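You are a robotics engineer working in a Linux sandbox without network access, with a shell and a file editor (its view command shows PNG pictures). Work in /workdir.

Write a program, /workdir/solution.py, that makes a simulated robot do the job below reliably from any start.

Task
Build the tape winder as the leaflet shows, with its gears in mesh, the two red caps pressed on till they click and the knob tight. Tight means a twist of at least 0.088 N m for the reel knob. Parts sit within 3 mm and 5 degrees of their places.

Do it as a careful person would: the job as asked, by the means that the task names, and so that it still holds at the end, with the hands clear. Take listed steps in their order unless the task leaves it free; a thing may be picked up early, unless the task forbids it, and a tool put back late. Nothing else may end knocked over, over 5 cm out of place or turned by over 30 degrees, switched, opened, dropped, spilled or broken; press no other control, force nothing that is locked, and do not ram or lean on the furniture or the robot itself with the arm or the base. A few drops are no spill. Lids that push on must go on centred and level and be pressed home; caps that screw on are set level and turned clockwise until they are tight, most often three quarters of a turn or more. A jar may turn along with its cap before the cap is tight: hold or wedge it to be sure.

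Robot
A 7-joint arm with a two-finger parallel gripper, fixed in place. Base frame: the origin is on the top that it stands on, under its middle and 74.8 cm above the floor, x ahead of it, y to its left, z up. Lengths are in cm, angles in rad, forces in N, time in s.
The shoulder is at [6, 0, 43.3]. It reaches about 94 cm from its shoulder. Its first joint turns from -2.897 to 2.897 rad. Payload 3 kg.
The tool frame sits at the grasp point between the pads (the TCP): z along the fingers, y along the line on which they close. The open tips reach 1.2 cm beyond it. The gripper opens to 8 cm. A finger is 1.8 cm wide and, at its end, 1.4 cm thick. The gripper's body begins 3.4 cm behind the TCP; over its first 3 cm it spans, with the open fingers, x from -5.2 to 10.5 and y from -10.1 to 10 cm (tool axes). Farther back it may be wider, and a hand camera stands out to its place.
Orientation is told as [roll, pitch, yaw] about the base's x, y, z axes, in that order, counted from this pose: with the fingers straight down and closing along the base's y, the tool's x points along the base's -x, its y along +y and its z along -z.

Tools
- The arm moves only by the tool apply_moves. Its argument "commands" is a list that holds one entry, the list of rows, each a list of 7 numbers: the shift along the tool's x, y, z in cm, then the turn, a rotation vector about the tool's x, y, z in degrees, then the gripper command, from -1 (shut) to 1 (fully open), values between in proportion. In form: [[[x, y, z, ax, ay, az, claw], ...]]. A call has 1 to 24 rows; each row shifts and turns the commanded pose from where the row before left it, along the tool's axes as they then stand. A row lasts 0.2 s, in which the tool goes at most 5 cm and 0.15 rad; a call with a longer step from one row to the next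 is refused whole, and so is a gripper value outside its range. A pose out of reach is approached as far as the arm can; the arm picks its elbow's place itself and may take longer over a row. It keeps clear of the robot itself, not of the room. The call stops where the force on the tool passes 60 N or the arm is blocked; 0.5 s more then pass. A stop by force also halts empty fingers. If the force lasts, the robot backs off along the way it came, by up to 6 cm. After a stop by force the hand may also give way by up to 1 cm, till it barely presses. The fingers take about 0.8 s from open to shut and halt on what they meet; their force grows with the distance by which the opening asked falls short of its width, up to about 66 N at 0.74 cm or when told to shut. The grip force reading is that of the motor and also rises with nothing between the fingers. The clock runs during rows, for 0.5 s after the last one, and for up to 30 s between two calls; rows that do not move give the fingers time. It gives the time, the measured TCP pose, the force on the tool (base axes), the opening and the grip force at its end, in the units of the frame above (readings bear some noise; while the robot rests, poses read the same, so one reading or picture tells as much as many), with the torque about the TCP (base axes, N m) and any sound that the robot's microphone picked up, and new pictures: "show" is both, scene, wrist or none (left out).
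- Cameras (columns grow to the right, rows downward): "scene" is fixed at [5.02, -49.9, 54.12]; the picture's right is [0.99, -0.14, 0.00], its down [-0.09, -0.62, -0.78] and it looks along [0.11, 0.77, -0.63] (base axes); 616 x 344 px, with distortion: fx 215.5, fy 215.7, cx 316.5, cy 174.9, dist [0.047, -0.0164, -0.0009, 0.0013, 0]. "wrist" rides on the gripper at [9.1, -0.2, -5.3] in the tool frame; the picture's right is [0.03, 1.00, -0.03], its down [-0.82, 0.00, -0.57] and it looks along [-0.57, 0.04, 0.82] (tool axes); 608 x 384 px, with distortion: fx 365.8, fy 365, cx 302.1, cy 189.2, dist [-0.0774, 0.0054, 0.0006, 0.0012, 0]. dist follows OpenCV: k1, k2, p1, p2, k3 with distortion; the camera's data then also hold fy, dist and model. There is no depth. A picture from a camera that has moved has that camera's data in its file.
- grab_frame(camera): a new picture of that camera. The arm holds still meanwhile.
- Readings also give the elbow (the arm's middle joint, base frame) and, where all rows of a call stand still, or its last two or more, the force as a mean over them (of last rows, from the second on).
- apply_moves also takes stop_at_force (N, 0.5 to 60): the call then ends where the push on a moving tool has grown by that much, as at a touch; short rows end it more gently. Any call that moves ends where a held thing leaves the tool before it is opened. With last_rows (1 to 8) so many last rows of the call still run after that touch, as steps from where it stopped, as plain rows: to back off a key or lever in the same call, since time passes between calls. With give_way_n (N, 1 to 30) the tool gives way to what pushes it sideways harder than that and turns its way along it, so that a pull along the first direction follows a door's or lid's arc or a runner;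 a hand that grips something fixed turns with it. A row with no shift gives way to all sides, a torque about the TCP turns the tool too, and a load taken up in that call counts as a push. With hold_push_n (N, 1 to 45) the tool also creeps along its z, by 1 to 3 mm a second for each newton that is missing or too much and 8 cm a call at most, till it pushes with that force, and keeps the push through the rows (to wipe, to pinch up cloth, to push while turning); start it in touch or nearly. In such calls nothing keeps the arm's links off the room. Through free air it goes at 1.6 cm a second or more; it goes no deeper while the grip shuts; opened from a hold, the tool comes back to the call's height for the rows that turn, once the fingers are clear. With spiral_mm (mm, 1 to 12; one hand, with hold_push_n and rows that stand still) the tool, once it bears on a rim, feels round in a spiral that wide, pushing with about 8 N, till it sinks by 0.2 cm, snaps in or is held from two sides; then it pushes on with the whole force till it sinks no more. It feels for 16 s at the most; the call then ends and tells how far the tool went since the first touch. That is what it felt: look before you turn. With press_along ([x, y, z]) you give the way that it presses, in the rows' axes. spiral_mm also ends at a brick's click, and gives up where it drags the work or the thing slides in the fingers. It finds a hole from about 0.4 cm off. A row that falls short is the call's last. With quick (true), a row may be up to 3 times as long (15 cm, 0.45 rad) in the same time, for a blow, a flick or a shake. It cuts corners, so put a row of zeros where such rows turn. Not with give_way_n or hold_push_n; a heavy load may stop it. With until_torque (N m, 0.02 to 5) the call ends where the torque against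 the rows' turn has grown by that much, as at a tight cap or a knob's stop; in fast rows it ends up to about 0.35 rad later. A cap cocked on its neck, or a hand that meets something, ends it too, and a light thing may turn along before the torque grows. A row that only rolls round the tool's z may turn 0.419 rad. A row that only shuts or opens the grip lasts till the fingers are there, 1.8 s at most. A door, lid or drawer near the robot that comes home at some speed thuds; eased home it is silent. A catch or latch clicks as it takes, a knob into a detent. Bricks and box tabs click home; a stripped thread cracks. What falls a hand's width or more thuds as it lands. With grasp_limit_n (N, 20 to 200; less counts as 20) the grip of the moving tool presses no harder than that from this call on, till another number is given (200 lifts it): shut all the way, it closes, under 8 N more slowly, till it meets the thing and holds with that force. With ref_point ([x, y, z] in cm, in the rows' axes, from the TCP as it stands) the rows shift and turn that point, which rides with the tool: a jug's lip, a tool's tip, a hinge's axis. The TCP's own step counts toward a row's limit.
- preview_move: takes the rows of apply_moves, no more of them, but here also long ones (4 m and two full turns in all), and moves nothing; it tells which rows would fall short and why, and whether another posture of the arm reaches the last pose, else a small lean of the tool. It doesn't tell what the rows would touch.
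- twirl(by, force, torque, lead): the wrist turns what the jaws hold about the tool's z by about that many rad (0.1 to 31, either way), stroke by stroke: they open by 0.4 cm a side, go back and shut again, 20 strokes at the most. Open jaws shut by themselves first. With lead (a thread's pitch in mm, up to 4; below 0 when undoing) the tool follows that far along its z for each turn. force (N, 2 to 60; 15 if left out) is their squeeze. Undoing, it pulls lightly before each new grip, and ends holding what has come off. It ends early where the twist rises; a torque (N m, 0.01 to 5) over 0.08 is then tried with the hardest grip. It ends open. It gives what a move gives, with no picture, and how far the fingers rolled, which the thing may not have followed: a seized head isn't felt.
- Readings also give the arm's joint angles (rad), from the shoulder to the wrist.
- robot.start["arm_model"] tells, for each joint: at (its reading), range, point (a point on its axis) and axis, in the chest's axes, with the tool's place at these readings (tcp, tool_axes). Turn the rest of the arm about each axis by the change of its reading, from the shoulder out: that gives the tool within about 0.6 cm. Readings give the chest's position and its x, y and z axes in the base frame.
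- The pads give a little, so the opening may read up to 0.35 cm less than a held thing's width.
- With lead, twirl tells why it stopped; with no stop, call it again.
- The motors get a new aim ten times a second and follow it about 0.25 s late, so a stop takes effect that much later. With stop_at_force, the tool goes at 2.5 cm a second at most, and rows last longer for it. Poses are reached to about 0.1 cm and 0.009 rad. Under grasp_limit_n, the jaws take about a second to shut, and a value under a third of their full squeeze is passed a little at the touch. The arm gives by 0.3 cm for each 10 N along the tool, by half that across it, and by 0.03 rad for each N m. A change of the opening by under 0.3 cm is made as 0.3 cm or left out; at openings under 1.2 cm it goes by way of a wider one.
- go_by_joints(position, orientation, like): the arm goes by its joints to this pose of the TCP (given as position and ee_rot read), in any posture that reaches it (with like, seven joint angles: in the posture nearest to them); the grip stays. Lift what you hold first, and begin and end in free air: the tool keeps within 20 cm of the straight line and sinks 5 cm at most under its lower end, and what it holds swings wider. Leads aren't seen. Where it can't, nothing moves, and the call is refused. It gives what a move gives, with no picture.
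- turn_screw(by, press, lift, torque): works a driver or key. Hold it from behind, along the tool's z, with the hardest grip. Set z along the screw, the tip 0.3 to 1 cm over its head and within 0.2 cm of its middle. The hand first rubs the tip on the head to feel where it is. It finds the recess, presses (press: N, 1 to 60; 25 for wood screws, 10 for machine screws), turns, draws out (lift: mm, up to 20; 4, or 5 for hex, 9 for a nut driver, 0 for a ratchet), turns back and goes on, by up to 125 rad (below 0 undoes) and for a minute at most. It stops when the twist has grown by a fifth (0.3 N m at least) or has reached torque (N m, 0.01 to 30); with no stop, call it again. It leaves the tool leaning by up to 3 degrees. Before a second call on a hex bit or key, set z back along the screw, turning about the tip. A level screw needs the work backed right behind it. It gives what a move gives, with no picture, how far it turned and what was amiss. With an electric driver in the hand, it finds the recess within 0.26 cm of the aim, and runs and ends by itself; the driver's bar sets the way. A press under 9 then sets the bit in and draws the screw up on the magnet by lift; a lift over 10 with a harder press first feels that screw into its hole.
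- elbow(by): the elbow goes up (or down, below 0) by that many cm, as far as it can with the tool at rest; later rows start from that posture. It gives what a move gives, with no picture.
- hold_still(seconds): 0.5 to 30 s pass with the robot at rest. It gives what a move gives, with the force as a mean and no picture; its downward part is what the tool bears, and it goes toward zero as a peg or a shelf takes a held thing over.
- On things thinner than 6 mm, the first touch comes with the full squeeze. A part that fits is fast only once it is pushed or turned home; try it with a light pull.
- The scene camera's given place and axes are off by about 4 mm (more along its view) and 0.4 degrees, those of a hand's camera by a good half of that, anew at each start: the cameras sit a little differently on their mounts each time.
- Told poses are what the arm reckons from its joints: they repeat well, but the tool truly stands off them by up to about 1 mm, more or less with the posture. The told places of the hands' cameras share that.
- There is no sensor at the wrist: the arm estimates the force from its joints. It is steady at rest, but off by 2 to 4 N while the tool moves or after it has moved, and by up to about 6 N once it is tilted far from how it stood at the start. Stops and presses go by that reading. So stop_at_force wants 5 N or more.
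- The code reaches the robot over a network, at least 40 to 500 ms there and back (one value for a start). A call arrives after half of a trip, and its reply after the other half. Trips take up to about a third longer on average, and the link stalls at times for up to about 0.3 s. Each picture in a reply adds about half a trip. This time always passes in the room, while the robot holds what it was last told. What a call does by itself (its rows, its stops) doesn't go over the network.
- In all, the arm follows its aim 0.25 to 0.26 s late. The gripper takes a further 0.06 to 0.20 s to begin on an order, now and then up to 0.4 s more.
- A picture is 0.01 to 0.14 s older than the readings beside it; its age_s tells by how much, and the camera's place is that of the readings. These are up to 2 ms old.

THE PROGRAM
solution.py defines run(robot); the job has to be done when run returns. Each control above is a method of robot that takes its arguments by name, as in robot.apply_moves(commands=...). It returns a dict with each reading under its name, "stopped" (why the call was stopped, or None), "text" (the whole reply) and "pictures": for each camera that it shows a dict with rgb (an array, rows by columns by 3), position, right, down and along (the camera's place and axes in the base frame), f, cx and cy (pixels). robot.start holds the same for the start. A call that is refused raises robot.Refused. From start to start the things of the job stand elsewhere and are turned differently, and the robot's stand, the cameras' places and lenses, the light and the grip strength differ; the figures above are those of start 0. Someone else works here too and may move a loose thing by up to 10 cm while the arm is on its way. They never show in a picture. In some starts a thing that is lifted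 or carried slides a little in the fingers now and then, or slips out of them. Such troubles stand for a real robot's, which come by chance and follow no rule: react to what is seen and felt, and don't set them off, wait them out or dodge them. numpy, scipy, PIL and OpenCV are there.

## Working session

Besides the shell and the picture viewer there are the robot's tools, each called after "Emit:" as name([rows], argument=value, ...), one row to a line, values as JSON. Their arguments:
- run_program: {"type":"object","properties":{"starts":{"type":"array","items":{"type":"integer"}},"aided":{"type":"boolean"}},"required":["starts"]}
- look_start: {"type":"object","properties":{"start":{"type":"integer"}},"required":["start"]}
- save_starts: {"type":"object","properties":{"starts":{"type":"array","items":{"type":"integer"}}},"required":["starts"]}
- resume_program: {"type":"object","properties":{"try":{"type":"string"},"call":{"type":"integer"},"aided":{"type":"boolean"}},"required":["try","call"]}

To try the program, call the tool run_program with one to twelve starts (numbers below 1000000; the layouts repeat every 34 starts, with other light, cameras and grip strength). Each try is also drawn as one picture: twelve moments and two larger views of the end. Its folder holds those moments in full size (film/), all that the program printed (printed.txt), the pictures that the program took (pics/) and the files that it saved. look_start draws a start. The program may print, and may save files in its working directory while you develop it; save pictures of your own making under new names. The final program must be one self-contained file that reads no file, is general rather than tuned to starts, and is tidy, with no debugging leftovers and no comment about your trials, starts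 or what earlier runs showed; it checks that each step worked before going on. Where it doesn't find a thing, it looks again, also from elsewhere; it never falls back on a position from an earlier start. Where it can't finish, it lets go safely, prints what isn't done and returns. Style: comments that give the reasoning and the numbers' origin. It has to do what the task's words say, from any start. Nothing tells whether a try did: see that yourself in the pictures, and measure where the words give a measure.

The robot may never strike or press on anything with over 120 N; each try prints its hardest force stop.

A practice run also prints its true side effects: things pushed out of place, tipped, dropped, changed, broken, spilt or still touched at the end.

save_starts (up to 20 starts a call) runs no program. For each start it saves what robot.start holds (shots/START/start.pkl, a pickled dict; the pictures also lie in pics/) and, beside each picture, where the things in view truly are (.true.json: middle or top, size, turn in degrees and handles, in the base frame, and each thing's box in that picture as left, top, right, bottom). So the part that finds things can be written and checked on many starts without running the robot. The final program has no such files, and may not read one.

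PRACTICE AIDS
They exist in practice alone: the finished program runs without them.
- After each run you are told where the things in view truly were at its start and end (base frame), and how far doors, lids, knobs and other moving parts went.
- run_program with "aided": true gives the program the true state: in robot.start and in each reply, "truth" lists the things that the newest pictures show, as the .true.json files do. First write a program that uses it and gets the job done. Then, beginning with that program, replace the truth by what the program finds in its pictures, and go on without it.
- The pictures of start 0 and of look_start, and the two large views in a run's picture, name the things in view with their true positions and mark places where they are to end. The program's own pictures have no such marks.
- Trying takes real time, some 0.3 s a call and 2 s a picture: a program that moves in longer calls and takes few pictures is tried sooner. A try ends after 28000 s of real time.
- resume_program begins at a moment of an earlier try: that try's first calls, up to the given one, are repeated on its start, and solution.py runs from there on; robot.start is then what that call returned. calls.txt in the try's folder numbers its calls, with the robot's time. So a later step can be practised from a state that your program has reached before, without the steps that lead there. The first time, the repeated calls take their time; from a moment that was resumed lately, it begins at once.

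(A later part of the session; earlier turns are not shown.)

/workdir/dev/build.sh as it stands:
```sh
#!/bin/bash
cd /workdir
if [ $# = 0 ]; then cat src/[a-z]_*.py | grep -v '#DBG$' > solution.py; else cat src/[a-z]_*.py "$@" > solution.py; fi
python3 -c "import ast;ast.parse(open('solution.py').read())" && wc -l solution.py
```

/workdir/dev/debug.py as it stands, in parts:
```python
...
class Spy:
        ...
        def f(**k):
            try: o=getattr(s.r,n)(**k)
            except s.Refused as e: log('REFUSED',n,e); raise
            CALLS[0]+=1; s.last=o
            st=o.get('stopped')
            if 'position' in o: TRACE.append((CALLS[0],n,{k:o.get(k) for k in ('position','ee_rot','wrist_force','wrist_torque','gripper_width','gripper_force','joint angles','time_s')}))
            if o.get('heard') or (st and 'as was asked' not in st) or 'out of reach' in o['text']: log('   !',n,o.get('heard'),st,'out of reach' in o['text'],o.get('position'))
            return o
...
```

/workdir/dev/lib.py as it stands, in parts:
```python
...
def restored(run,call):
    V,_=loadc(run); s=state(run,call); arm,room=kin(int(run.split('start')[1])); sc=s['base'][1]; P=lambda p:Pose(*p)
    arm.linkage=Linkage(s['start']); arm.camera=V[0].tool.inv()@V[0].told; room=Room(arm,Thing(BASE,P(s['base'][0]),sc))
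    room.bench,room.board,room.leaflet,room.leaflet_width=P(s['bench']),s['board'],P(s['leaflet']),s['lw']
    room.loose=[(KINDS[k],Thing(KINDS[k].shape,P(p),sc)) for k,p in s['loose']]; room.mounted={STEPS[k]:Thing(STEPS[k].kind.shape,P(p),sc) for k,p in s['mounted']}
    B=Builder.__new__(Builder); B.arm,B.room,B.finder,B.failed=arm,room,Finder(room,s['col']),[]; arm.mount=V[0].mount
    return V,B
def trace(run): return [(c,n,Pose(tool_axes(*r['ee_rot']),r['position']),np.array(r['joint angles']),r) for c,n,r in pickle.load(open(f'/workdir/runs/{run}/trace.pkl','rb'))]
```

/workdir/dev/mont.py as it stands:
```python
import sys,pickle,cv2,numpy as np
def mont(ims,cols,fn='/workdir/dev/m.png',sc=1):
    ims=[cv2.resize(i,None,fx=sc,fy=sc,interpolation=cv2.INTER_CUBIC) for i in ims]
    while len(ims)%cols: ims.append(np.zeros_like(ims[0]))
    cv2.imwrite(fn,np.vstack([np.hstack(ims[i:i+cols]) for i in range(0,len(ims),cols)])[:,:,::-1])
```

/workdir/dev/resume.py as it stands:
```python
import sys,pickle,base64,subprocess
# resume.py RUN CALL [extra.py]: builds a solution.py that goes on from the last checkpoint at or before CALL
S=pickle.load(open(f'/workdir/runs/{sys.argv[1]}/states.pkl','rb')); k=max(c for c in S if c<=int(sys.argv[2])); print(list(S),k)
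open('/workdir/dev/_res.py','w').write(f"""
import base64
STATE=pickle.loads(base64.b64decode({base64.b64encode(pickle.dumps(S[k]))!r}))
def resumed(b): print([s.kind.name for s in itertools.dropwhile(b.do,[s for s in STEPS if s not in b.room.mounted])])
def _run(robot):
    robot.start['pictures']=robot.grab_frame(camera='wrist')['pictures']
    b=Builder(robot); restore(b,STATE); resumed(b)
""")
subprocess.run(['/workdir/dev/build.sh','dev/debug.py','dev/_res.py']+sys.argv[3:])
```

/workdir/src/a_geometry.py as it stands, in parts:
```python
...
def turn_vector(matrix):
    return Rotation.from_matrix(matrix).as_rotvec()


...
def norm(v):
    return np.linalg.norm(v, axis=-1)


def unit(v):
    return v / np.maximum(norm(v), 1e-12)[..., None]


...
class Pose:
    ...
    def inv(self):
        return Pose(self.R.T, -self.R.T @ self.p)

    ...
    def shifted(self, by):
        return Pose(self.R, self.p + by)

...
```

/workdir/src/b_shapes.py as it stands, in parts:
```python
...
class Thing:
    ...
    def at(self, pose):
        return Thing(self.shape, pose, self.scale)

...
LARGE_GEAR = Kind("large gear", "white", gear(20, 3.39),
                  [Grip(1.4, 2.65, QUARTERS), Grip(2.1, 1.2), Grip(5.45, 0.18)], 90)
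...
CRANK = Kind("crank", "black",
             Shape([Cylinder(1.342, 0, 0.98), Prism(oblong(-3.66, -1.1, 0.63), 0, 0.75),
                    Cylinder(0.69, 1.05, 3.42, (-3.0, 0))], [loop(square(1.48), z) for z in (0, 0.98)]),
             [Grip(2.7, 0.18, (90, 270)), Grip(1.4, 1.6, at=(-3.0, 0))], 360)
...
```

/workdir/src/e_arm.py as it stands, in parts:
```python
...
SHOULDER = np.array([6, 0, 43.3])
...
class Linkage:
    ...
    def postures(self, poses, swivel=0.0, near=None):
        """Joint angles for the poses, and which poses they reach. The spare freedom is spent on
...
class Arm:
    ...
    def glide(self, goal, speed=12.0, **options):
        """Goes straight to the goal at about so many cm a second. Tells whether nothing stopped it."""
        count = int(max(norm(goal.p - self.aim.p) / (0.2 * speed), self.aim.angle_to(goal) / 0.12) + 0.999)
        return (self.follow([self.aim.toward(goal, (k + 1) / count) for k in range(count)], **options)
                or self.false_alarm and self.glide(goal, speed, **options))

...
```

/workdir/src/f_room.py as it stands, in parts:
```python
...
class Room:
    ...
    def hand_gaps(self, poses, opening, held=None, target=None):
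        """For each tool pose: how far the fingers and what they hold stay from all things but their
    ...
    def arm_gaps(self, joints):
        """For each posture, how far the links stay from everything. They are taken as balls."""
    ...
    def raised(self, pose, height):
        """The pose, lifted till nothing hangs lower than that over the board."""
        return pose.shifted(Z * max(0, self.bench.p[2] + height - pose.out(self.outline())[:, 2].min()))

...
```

```bash
cd /workdir/dev; cat > t28.py <<'E'
from lib import *
def holding(run,cg,c,kind):
    V,B=restored(run,cg); T={c:(P,q,r) for c,n,P,q,r in trace(run)}; room=B.room; arm=B.arm
    part=min([t for k,t in room.loose if k is kind],key=lambda t:norm(t.middle-T[cg][0].p)); room.loose=[x for x in room.loose if x[1] is not part]
    room.held=part.at(T[cg][0].inv()@part.pose); arm.aim=arm.pose=T[c][0]; arm.joints=T[c][1]; arm.opening=T[c][2]['gripper_width']
    return B
if __name__=='__main__':
  for a in (('028_start86',36,37,LARGE_GEAR),('028_start86',342,343,CRANK)):
    B=holding(*a); room,arm=B.room,B.arm; pose=arm.aim; outward=(pose.p-SHOULDER)*[1,1,0]
    for h in (5.5,7.5):
      for drift,toward in itertools.product((0,3,6,9),(unit(outward),-room.bench.R[:,1])):
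        top=room.raised(pose,h).shifted(drift*toward); way=[pose.toward(top,s) for s in np.linspace(0,1,5+drift)]
        q,ok=arm.linkage.postures(way,near=arm.joints); f,_,b=room.hand_gaps(way,arm.opening,room.held); g=room.arm_gaps(q)
        print(h,drift,top.p,ok.all(),q[-1],'f %.1f %.1f b %.1f %.1f a %.1f %.1f'%(f[0],f.min(),b[0],b.min(),g[0],g.min()))
E
python3 t28.py
```

```text
5.5 0 [26.97 -6.21 10.36] True [-0.22  0.28  0.14  3.    0.87  0.07 -0.39] f 2.1 2.1 b 3.3 1.4 a 1.8 -0.4
5.5 0 [26.97 -6.21 10.36] True [-0.22  0.28  0.14  3.    0.87  0.07 -0.39] f 2.1 2.1 b 3.3 1.4 a 1.8 -0.4
5.5 3 [29.85 -7.06 10.36] True [-0.21  0.28  0.05  2.95  0.61  0.12 -0.2 ] f 2.1 2.1 b 3.3 3.3 a 1.8 -0.2
5.5 3 [25.32 -8.72 10.36] True [-0.2   0.29  0.04  3.    0.98  0.08 -0.57] f 2.1 0.7 b 3.3 0.8 a 1.8 -0.2
5.5 6 [32.72 -7.91 10.36] True [-0.14  0.3  -0.05  2.87  0.53  0.18 -0.14] f 2.1 2.1 b 3.3 3.0 a 1.8 -0.9
5.5 6 [ 23.67 -11.22  10.36] True [-0.22  0.29 -0.04  3.    1.01  0.09 -0.71] f 2.1 0.3 b 3.3 0.8 a 1.8 0.4
5.5 9 [35.6  -8.77 10.36] True [-0.1   0.33 -0.1   2.79  0.47  0.24 -0.1 ] f 2.1 2.1 b 3.3 2.8 a 1.8 -1.4
5.5 9 [ 22.02 -13.73  10.36] True [-0.27  0.3  -0.11  3.    0.99  0.08 -0.81] f 2.1 0.3 b 3.3 0.7 a 1.8 1.6
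7.5 0 [26.97 -6.21 12.36] True [ 0.65  0.23 -0.64  3.    1.1   0.28 -0.52] f 2.1 2.1 b 3.3 0.8 a 1.8 -4.6
7.5 0 [26.97 -6.21 12.36] True [ 0.65  0.23 -0.64  3.    1.1   0.28 -0.52] f 2.1 2.1 b 3.3 0.8 a 1.8 -4.6
7.5 3 [29.85 -7.06 12.36] True [-0.16  0.18 -0.04  2.99  0.46  0.18 -0.08] f 2.1 2.1 b 3.3 3.1 a 1.8 0.1
7.5 3 [25.32 -8.72 12.36] True [ 0.78  0.3  -0.83  3.    1.21  0.34 -0.7 ] f 2.1 1.2 b 3.3 0.2 a 1.8 -6.3
7.5 6 [32.72 -7.91 12.36] True [-0.13  0.21 -0.09  2.91  0.38  0.24 -0.03] f 2.1 2.1 b 3.3 3.2 a 1.8 -0.4
7.5 6 [ 23.67 -11.22  12.36] True [ 0.76  0.35 -0.91  3.    1.25  0.37 -0.84] f 2.1 0.6 b 3.3 0.1 a 1.8 -7.1
7.5 9 [35.6  -8.77 12.36] True [-0.11  0.24 -0.12  2.83  0.34  0.29 -0.01] f 2.1 2.1 b 3.3 3.0 a 1.8 -0.9
7.5 9 [ 22.02 -13.73  12.36] True [ 0.63  0.35 -0.89  3.    1.23  0.35 -0.93] f 2.1 0.3 b 3.3 0.1 a 1.8 -6.1
5.5 0 [21.29 -8.57  9.33] True [-1.54  0.44  0.58  2.96 -1.75  0.4  -2.28] f 3.6 2.1 b 2.3 2.3 a 5.5 5.5
5.5 0 [21.29 -8.57  9.33] True [-1.54  0.44  0.58  2.96 -1.75  0.4  -2.28] f 3.6 2.1 b 2.3 2.3 a 5.5 5.5
5.5 3 [ 23.91 -10.04   9.33] True [-1.51  0.45  0.61  2.91 -1.61  0.41 -2.38] f 3.6 3.5 b 2.3 2.3 a 5.5 5.5
5.5 3 [ 19.64 -11.08   9.33] True [-1.58  0.41  0.51  2.96 -1.78  0.38 -2.37] f 3.6 0.5 b 2.3 1.9 a 5.5 5.3
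5.5 6 [ 26.52 -11.5    9.33] True [-1.49  0.46  0.64  2.86 -1.48  0.42 -2.47] f 3.6 3.6 b 2.3 2.3 a 5.5 5.5
5.5 6 [ 17.99 -13.58   9.33] True [-1.63  0.39  0.43  2.95 -1.8   0.35 -2.47] f 3.6 0.1 b 2.3 0.7 a 5.5 5.0
5.5 9 [ 29.14 -12.97   9.33] True [-1.48  0.49  0.67  2.79 -1.37  0.45 -2.55] f 3.6 3.6 b 2.3 2.3 a 5.5 5.5
5.5 9 [ 16.34 -16.09   9.33] True [-1.66  0.37  0.36  2.93 -1.81  0.33 -2.58] f 3.6 0.6 b 2.3 0.1 a 5.5 5.0
7.5 0 [21.29 -8.57 11.33] False [-0.63  0.28 -0.2   3.   -1.59  0.08 -2.31] f 3.6 2.1 b 2.3 1.8 a 5.5 5.5
7.5 0 [21.29 -8.57 11.33] False [-0.63  0.28 -0.2   3.   -1.59  0.08 -2.31] f 3.6 2.1 b 2.3 1.8 a 5.5 5.5
7.5 3 [ 23.91 -10.04  11.33] True [-1.54  0.32  0.67  2.97 -1.43  0.35 -2.51] f 3.6 3.2 b 2.3 2.3 a 5.5 5.5
7.5 3 [ 19.64 -11.08  11.33] False [-0.27  0.33 -0.64  3.   -1.59 -0.05 -2.4 ] f 3.6 0.5 b 2.3 1.5 a 5.5 5.3
7.5 6 [ 26.52 -11.5   11.33] True [-1.53  0.35  0.71  2.91 -1.31  0.38 -2.6 ] f 3.6 3.6 b 2.3 2.3 a 5.5 5.5
7.5 6 [ 17.99 -13.58  11.33] False [-0.64  0.27 -0.44  3.   -1.61  0.06 -2.55] f 3.6 -0.7 b 2.3 0.3 a 5.5 5.1
7.5 9 [ 29.14 -12.97  11.33] True [-1.52  0.39  0.74  2.85 -1.22  0.42 -2.67] f 3.6 3.6 b 2.3 2.3 a 5.5 5.5
7.5 9 [ 16.34 -16.09  11.33] True [-1.68  0.25  0.39  2.99 -1.65  0.28 -2.72] f 3.6 -0.4 b 2.3 -0.3 a 5.5 5.0
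```

```bash
cd /workdir; cat > dev/x1.py <<'E'

def resumed(b):
    arm,room=b.arm,b.room; arm.claw=-1.0
    def rows(goal,n):
        out=[];a=arm.aim
        for k in range(n):
            p=arm.aim.toward(goal,(k+1)/n); s=a.inv()@p; a=p; out.append(np.r_[s.p,np.degrees(turn_vector(s.R)),-1].tolist())
        return [out]
    out=unit((arm.aim.p-SHOULDER)*[1,1,0]); first=arm.aim
    for d,z in ((3,4.85),(0,4.85),(9,4.85),(0,10)):
        r=b.robot.preview_move(commands=rows(arm.aim.shifted(d*out+z*Z),3)); print(d,z,{k:v for k,v in r.items() if k!='pictures'})
    for d,z in ((0,1),(1,2),(2,3),(3,4),(3,4.4),(3,4.85),(3,5.3),(3,6)):
        arm.glide(first.shifted(d*out+z*Z)); print(d,z,arm.joints,arm.reply['time_s'])
    print(arm.reply['text'])
E
python3 dev/resume.py 028_start86 343 dev/x1.py
```

```text
1845 solution.py
[25, 40, 71, 100, 164, 198, 233, 242, 295, 322, 357, 386, 408, 436, 456, 484, 499, 527] 322
```

Emit:
resume_program(try="028_start86", call=343, aided=true)

```text
start 86: the program ran to its end; ended at 814 s after 13 calls; force stops 0; side effects: winder crank is still touched; picture: runs/029_start86/film.png
truly, at the start (base frame, cm): large gear middle [26.6, -6.0, 2.6], turned -32.0 degrees; idler gear middle [18.4, -26.6, 1.4], turned 83.0 degrees; reel gear middle [42.2, -38.6, 2.9], turned -106.0 degrees; crank middle [18.9, -8.6, 2.7], turned -179.0 degrees; lower flange middle [67.2, -35.3, 1.7], turned 79.0 degrees; label tape coil middle [57.3, -51.6, 1.5], turned -25.0 degrees; upper flange middle [49.3, -42.0, 1.5], turned 136.0 degrees; guide roller middle [48.7, -34.8, 2.0], turned -132.0 degrees; spindle cap middle [23.0, -15.1, 1.5], turned -176.0 degrees; spindle cap middle [33.7, -25.5, 1.5], turned -118.0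 degrees; reel knob middle [25.1, -29.7, 1.6], turned 65.0 degrees; work board middle [38.5, -23.8, 0.4], turned -33.0 degrees; winder base middle [41.2, -19.8, 4.8], turned -33.0 degrees
truly, at the end (base frame, cm): large gear middle [35.9, -16.3, 4.2], turned -33.0 degrees; idler gear middle [39.4, -18.6, 3.0], turned -79.0 degrees; reel gear middle [42.0, -20.4, 4.5], turned -123.0 degrees; crank middle [22.1, -10.1, 10.7], turned -179.0 degrees; lower flange middle [67.2, -35.3, 1.7], turned 79.0 degrees; label tape coil middle [57.3, -51.6, 1.5], turned -25.0 degrees; upper flange middle [49.3, -42.0, 1.5], turned 136.0 degrees; guide roller middle [46.8, -25.5, 5.9], turned -135.0 degrees; spindle cap middle [23.0, -15.1, 1.5], turned -176.0 degrees; spindle cap middle [39.4, -18.6, 4.2], turned -147.0 degrees; reel knob middle [25.1, -29.7, 1.6], turned 65.0 degrees; winder base middle [41.2, -19.8, 4.8], turned -33.0 degrees; work board middle [38.5, -23.9, 0.4], turned -33.0 degrees; leaflet middle [60.5, -5.9, 13.3], turned -31.0 degrees
aw': -123.0, 'tilt': 0, 'foot_top_z': [2.5, 6.6]}, {'name': 'crank', 'centre': [19.4, -8.6, 5.5], 'size': [5.2, 2.8, 3.7], 'yaw': -179.0, 'tilt': 1, 'foot_top_z': [3.6, 7.4]}, {'name': 'lower flange', 'centre': [67.2, -35.3, 1.7], 'size': [5.8, 5.8, 1.7], 'yaw': 79.0, 'tilt': 0, 'foot_top_z': [0.8, 2.6]}, {'name': 'label tape coil', 'centre': [57.3, -51.6, 1.5], 'size': [4.9, 4.9, 1.4], 'yaw': -25.0, 'tilt': 0, 'foot_top_z': [0.8, 2.3]}, {'name': 'upper flange', 'centre': [49.3, -42.0, 1.5], 'size': [5.8, 5.8, 1.3], 'yaw': 136.0, 'tilt': 0, 'foot_top_z': [0.8, 2.2]}, {'name': 'guide roller', 'centre': [46.8, -25.5, 5.9], 'size': [2.3, 2.3, 2.3], 'yaw': -135.0, 'tilt': 0, 'foot_top_z': [4.7, 7.0]}, {'name': 'spindle cap',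 'centre': [23.0, -15.1, 1.5], 'size': [1.5, 1.5, 1.2], 'yaw': -176.0, 'tilt': 0, 'foot_top_z': [0.8, 2.1]}, {'name': 'spindle cap', 'centre': [39.4, -18.6, 4.2], 'size': [1.5, 1.5, 1.2], 'yaw': -147.0, 'tilt': 0, 'foot_top_z': [3.6, 4.8]}, {'name': 'reel knob', 'centre': [25.1, -29.7, 1.6], 'size': [2.9, 2.9, 1.4], 'yaw': 65.0, 'tilt': 0, 'foot_top_z': [0.8, 2.3]}, {'name': 'winder base', 'centre': [41.2, -19.8, 4.8], 'size': [20.6, 9.2, 8.0], 'yaw': -33.0, 'tilt': 0, 'foot_top_z': [0.8, 8.8]}, {'name': 'work board', 'centre': [38.5, -23.9, 0.4], 'size': [62.9, 29.0, 0.9], 'yaw': -33.0, 'tilt': 0, 'foot_top_z': [0.0, 0.8]}, {'name': 'leaflet', 'centre': [60.5, -5.9, 13.3], 'size': [42.2, 19.4, 26.7], 'yaw': -31.0, 'tilt': 0, 'foot_top_z': [0.0, 26.7]}]}
0 1 [-1.53  0.55  0.55  2.92 -1.83  0.45 -2.22] 806.3
1 2 [-1.52  0.48  0.58  2.93 -1.73  0.42 -2.3 ] 807.4
2 3 [-1.52  0.43  0.61  2.94 -1.61  0.39 -2.38] 808.4
3 4 [-1.53  0.37  0.65  2.95 -1.49  0.37 -2.48] 809.4
3 4.4 [-1.42  0.32  0.56  2.96 -1.42  0.31 -2.52] 810.8
3 4.85 [-1.38  0.28  0.53  2.98 -1.36  0.29 -2.57] 811.8
3 5.3 [-1.26  0.23  0.44  3.01 -1.26  0.24 -2.64] 813.2
3 6 [-1.26  0.23  0.44  3.01 -1.26  0.24 -2.64] 814.3
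time_s: 814.3
position: [23.91, -10.07, 11.88]
ee_rot: [-0.002, -0.199, 3.082]
wrist_force: [-0.9, 0.2, -0.9]
wrist_torque: [-0.09, 0.13, -0.04]
gripper_width: 1.38
gripper_force: 35.8
joint angles: [-1.262, 0.227, 0.44, 3.007, -1.26, 0.244, -2.637]
elbow: [13.68, -12.59, 72.41]
out of reach, approached as far as the arm can: row 1 (row 1: the arm would meet the robot's body; short by 0.7 cm and 0.0 rad)
joints allow a turn about the tool's z of: [4.712, 0.0]
chest position: [-0.01, -0.01, 43.31]
chest axes: [[1.0, 0.0, 0.0], [0.0, 1.0, 0.0], [0.0, 0.0, 1.0]]
```

```bash
cd /workdir && f(){ grep "^\[" runs/$1/log.txt | awk -v a="$2" -v b="$3" '$0 ~ "\\] "a"$"{f=1} $0 ~ "\\] "b"$"{if(f)exit} f' | grep -v -e "  gear" -e "  base" -e "  over" | awk -v a="$2" '!/stock/ || $0 ~ a' | uniq | cut -c1-150; echo; }; f 028_start46 crank "red cap"; f 028_start46 "reel knob" zzz | head -12; grep "stock.*knob" runs/028_start46/log.txt; f 028_start77 crank "red cap"; f 028_start56 crank "red cap"; f 028_start66 "guide roller" crank;  f 028_start57 "guide roller" crank
```

```text
[212] crank
[214] REFUSED go_by_joints it found no way there; nothing moved
[217]    ! apply_moves None None True [27.31 -5.35 14.13]
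[218]    ! apply_moves None None True [27.49 -5.33 15.08]
[218] TROUBLE the hand met something on its way down 2.770
[220] crank
[233]   stock  crank 0.597 [21.4  -6.37  1.92] 0.344
[238]   close 0.505 [21.49 -6.35  2.02] [0.09 0.01 0.1 ] 0.376 detour 0.994
[244]   grip [0.01 0.03 0.06] -0.125 35.900
[252]   put down [ 27.78 -28.62   2.07] 0.309
[259]   close 0.531 [ 27.71 -28.69   1.97] [-0.07 -0.07  0.06] 0.342 detour 0.000
[265]   grip [ 0.04  0.04 -0.03] -0.090 33.100
[266]   mount gaps 0.732 2.287 0.048
[272]   held 0.365 [ 0.17 -0.01 -0.12] [-0.23  3.49  0.67] 2.620
[276]   down [ 0.05 -0.04  1.23] [1.2 1.7 0.7] 2.620 34.000
[277]   down [-0.07  0.08  0.35] [-1.6  7.2  0.6] 2.620 33.400
[278]   down [-0.06  0.04  0.19] [-3.7  5.6  7.6] 2.620 33.800
[284]   check 0.375 [-0.    0.04  0.21] 3.404

[444] reel knob
[444] TROUBLE the fingers can't get at it 2.820
[446] reel knob
[459]   stock THOROUGH reel knob 0.478 [ 34.09 -36.65   0.87] 0.135
[464]   close 0.531 [ 34.19 -36.58   0.81] [ 0.1   0.07 -0.06] 0.390 detour 0.000
[470]   grip [ 0.01  0.01 -0.1 ] -0.051 36.300
[471]   mount gaps 0.840 4.277 0.038
[477]   held 0.546 [-0.02  0.01 -0.1 ] [-0.02 -0.05  0.43] 2.710
[482]   down [0.03 0.02 0.77] [-2.3  1.3  5.5] 2.710 36.500
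[486]   twirl [-0.2   0.07 -0.  ] 179.691 2.897 [-0.57  0.5  -0.03  2.53  0.14  0.12  0.1 ] [6.46] None
[489]   twirl [-0.01 -0.05 -0.07] 179.708 2.897 [-0.52  0.5  -0.06  2.52  0.2   0.12  0.08] [5.67] None
[492]   twirl [-0.19  0.18  0.01] 179.872 2.897 [-0.54  0.5  -0.05  2.53  0.21  0.11  0.06] [5.91] None
[25]   stock  reel knob 0.523 [ 34.09 -36.59   0.85] 0.377
[233]   stock  reel knob 0.523 [ 38.91 -18.4    0.83] 1.151
[459]   stock THOROUGH reel knob 0.478 [ 34.09 -36.65   0.87] 0.135
[190] crank
[197]   close 0.380 [ 16.   -19.93   2.03] [ 0.03  0.03 -0.07] 0.375 detour 0.593
[203]   grip [-0.02 -0.   -0.06] -0.129 35.400
[211]   put down [ 15.76 -34.76   1.98] 0.343
[217]   close 0.424 [ 15.78 -34.76   2.04] [ 0.02 -0.   -0.05] 0.114 detour 0.000
[223]   grip [-0.01  0.1  -0.04] -0.102 37.200
[224]   mount gaps 0.700 2.207 0.049
[230]   held 0.242 [ 0.   -0.05 -0.08] [-0.02 -0.07 -0.88] 2.500
[230] TROUBLE it has slipped between the fingers 2.500
[235]   put down [ 18.6  -35.2    2.06] 0.396
[235] crank
[249]   stock THOROUGH crank 0.471 [ 25.56 -26.9    0.94] 75.759
[249] TROUBLE the fingers can't get at it 8.000
[251] crank
[264]   stock  crank 0.498 [ 18.49 -35.23   2.07] 0.189
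[269]   close 0.359 [ 18.56 -35.2    2.07] [ 0.07  0.02 -0.01] 0.234 detour 0.000
[275]   grip [-0.    0.04  0.04] -0.102 36.200
[276]   mount gaps 0.696 2.146 0.053
[282]   held 0.303 [-0.03  0.01 -0.03] [ 0.09  0.44 -1.06] 2.500
[286]   down [ 0.04 -0.03  0.02] [ 0.4 -0.2 -0.3] 2.500 36.500
[292]   check 0.353 [-0.01 -0.05  0.15] 2.695

[191] crank
[198]   close 0.443 [ 23.76 -22.98   2.06] [-0.03  0.06 -0.02] 0.165 detour 0.000
[204]   grip [-0.02 -0.06 -0.01] -0.087 38.000
[205]   mount gaps 0.695 2.089 0.062
[212]   held 0.246 [ 0.02  0.02 -0.03] [-0.  -0.9 -0.3] 2.430
[212] TROUBLE it has slipped between the fingers 2.430
[217]   put down [ 16.22 -39.38   2.03] 0.580
[217] crank
[231]   stock THOROUGH crank 0.436 [ 16.22 -39.36   2.02] 0.286
[236]   close 0.393 [ 16.22 -39.39   1.98] [ 0.   -0.02 -0.04] 0.153 detour 0.000
[242]   grip [-0.01  0.07  0.02] -0.087 39.400
[243]   mount gaps 0.707 2.156 0.062
[251]   held 0.364 [ 0.01  0.   -0.04] [-0.01 -0.01 -1.57] 2.430
[255]   down [-0.05 -0.03  0.1 ] [ 1.1 -2.6  1.9] 2.430 39.300
[263]   check 0.314 [-0.04  0.    0.17] 2.844

[202] guide roller
[209]   close 0.689 [ 21.97 -61.76   1.86] [ 0.04  0.   -0.05] 0.097 detour 0.000
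[215]   grip [-0.08 -0.04 -0.06] -0.160 38.000
[216]   mount gaps 0.858 1.700 0.050
[222]   held 0.242 [-0.06 -0.    0.  ] [ 0.06  3.4  -0.34] 2.200
[222] TROUBLE it has slipped between the fingers 2.200
[227]   put down [ 22.19 -57.34   1.9 ] 0.132
[227] guide roller
[241]   stock  guide roller 0.714 [ 22.51 -57.98   1.9 ] 0.184
[246]   close 0.713 [ 22.53 -57.96   1.87] [ 0.02  0.02 -0.03] 0.175 detour 0.000
[252]   grip [-0.05  0.   -0.01] -0.160 38.100
[253]   mount gaps 0.841 1.723 0.050
[263]   held 0.323 [ 0.01  0.06 -0.15] [-0.02 -4.45 -0.13] 2.200
[267]   down [ 0.04 -0.06  3.02] [-0.7  1.8  0.8] 2.200 37.900
[268]   down [ 0.02 -0.08  2.86] [0.  1.9 6.2] 2.200 38.000
[269]   down [ 0.07 -0.17  2.43] [ 3.3 -2.7  5.3] 2.200 37.700
[270]   down [-0.07  0.05  1.13] [0.1 0.8 7.6] 2.200 37.800
[278]   check 0.112 [ 0.02  0.01 -0.06] 0.745
[278] TROUBLE it doesn't sit on its seat 3.090
[280] guide roller
[293]   stock  guide roller 0.482 [ 35.42 -54.96   1.97] 0.149
[298]   close 0.634 [ 35.3  -55.21   1.95] [-0.13 -0.25 -0.02] 10.172 detour 0.201
[303]   close 0.672 [ 35.3  -55.16   2.06] [0.01 0.05 0.11] 10.601 detour 0.346
[309]   grip [-0.04  0.01 -0.03] -0.040 38.000
[316]   put down [ 22.17 -57.26   1.89] 0.489
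[323]   close 0.758 [ 22.13 -57.22   1.88] [-0.04  0.04 -0.02] 0.203 detour 0.000
[329]   grip [ 0.09 -0.02 -0.01] -0.160 37.900
[330]   mount gaps 0.849 1.661 0.050
[340]   held 0.339 [-0.18  0.04 -0.  ] [ 0.05 -3.9   0.23] 2.200
[344]   down [ 0.05 -0.09  2.93] [-1.4  0.9  0.6] 2.200 38.200
[345]   down [ 0.04 -0.12  2.92] [-0.4  1.5  6.4] 2.200 37.800
[346]   down [0.01 0.07 2.85] [-1.   4.2  7.4] 2.200 38.200
[347]   down [-0.08  0.12  2.73] [-1.9  6.4  6.7] 2.200 38.000
[355]   check 0.098 [ 0.03 -0.01 -0.09] 1.589
[355] TROUBLE it doesn't sit on its seat 3.090
[357] guide roller
[370]   stock THOROUGH guide roller 0.482 [ 36.86 -55.05   1.88] 89.951
[370] TROUBLE the fingers can't get at it 7.990
[372] guide roller
[387]   stock THOROUGH guide roller 0.492 [ 36.86 -55.06   1.89] 89.270
[387] TROUBLE the fingers can't get at it 7.990
[389] guide roller
[402]   stock THOROUGH guide roller 0.529 [ 36.88 -55.03   1.91] 89.819
[402] TROUBLE the fingers can't get at it 7.990
[404] guide roller
[417]   stock THOROUGH guide roller 0.497 [ 36.84 -55.05   1.89] 89.843
[422]   close 0.571 [ 36.88 -55.02   1.9 ] [0.04 0.02 0.01] 89.069 detour 1.805
[428]   grip [ 0.04 -0.05  0.02] -0.130 38.100
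[436]   put down [ 21.14 -55.7    2.39] 51.840
[443]   close 0.633 [ 20.74 -54.76   1.85] [-0.4   0.94 -0.51] 89.794 detour 0.553
[449]   grip [ 0.06  0.01 -0.01] -0.130 37.700
[457]   put down [ 20.04 -54.02   2.3 ] 29.656
[464]   close 0.735 [ 20.44 -54.57   1.93] [ 0.41 -0.55  0.03] 0.288 detour 0.000
[470]   grip [ 0.01 -0.02  0.03] -0.160 37.700
[471]   mount gaps 0.827 1.607 0.050
[481]   held 0.593 [ 0.06 -0.    0.03] [ 0.04 -0.5   0.03] 2.200
[485]   down [0.   0.01 2.94] [-0.3  1.3  0.9] 2.200 37.700
[486]   down [-0.08  0.09  1.55] [-1.3  4.   0.7] 2.200 37.900
[487]   down [-0.06  0.04  0.02] [-2.1  6.1  7.6] 2.200 37.700
[494]   check 0.546 [ 0.04 -0.03  0.01] 0.161

[167] guide roller
[173]   close 0.702 [38.94  9.39  1.78] [ 0.   -0.01 -0.06] 0.184 detour 0.000
[179]   grip [-0.06 -0.04 -0.03] -0.150 35.300
[180]   mount gaps 0.827 1.804 0.050
[182]    ! go_by_joints None the held thing left the tool; the commanded pose is now the measured one False [62.46 18.93 12.14]
[182] TROUBLE it slipped out of the fingers 0.620
[187]   put down [66.35  9.12  1.81] 0.206
[187] guide roller
[201]   stock THOROUGH guide roller 0.361 [69.53 20.23  1.75] 88.643
[206]   close 0.459 [69.54 20.24  1.77] [0.01 0.01 0.03] 89.765 detour 1.954
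[212]   close 0.519 [69.46 20.18  1.79] [-0.08 -0.05  0.02] 89.810 detour 1.767
[218]   grip [-0.   -0.04  0.07] -0.110 35.500
[226]   put down [66.75  7.11  2.21] 61.060
[233]   close 0.527 [66.08  7.47  1.79] [-0.67  0.35 -0.44] 89.739 detour 0.666
[240]   close 0.550 [66.03  7.55  1.83] [-0.04  0.08  0.04] 89.700 detour 1.416
[249]   close 0.464 [66.06  7.52  1.76] [ 0.03 -0.03 -0.07] 89.725 detour 1.560
[257]   grip [-0.02  0.06  0.  ] -0.070 35.300
[265]   put down [66.72  7.1   2.21] 61.131
[274]   close 0.499 [66.    7.4   1.75] [-0.72  0.3  -0.48] 89.942 detour 0.665
[280]   grip [-0.06  0.03 -0.03] -0.110 36.300
[288]   put down [64.4   8.8   2.29] 49.712
[295]   close 0.510 [63.83  9.61  1.71] [-0.57  0.8  -0.57] 89.407 detour 0.467
[301]   grip [ 0.04  0.01 -0.  ] -0.110 34.800
[309]   put down [62.72  6.48  2.21] 49.586
[318]   close 0.467 [62.37  7.3   1.72] [-0.35  0.82 -0.57] 89.600 detour 0.464
[323]   close 0.561 [62.35  7.32  1.77] [-0.02  0.02  0.05] 89.815 detour 1.764
[329]   grip [0.04 0.04 0.05] -0.110 35.900
[337]   put down [62.76  6.47  2.31] 49.284
[337] TROUBLE it can't be stood up 2.960
[339] guide roller
[353]   stock THOROUGH guide roller 0.375 [62.27  7.27  1.84] 86.517
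[358]   close 0.419 [62.29  7.37  1.75] [ 0.03  0.1  -0.09] 89.325 detour 1.259
[365]   close 0.531 [62.27  7.26  1.78] [-0.02 -0.11  0.03] 89.742 detour 1.759
[372]   grip [ 0.04 -0.06 -0.04] -0.110 35.700
[375]    ! go_by_joints None the held thing left the tool; the commanded pose is now the measured one False [62.71  8.25 12.73]
[375] TROUBLE it slipped out of the fingers 0.120
[377] guide roller
[390]   stock THOROUGH guide roller 0.423 [63.61  7.65  1.78] 89.711
[397]   close 0.484 [63.63  7.62  1.79] [ 0.02 -0.04  0.01] 89.958 detour 1.366
[404]   close 0.551 [63.63  7.62  1.82] [-0.   -0.    0.03] 89.711 detour 1.770
[410]   grip [0.01 0.08 0.01] -0.110 33.400
[418]   put down [62.78  6.45  2.31] 61.333
[427]   close 0.471 [62.44  7.06  1.85] [-0.34  0.6  -0.39] 89.348 detour 0.669
[433]   grip [-0.02  0.02  0.02] -0.110 36.300
[441]   put down [60.48  8.14  2.28] 37.935
[448]   close 0.693 [61.33  7.52  1.84] [ 0.84 -0.63 -0.  ] 0.299 detour 0.000
[454]   grip [-0.01  0.    0.01] -0.040 36.400
[455]   mount gaps 0.865 1.706 0.050
[461]   held 0.593 [-0.02  0.03  0.1 ] [ 0.07  0.56 -0.11] 2.180
[465]   down [0.05 0.02 0.03] [-2.9 -1.   6.2] 2.180 36.600
[470]   check 0.526 [ 0.03 -0.03  0.01] 0.379
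```

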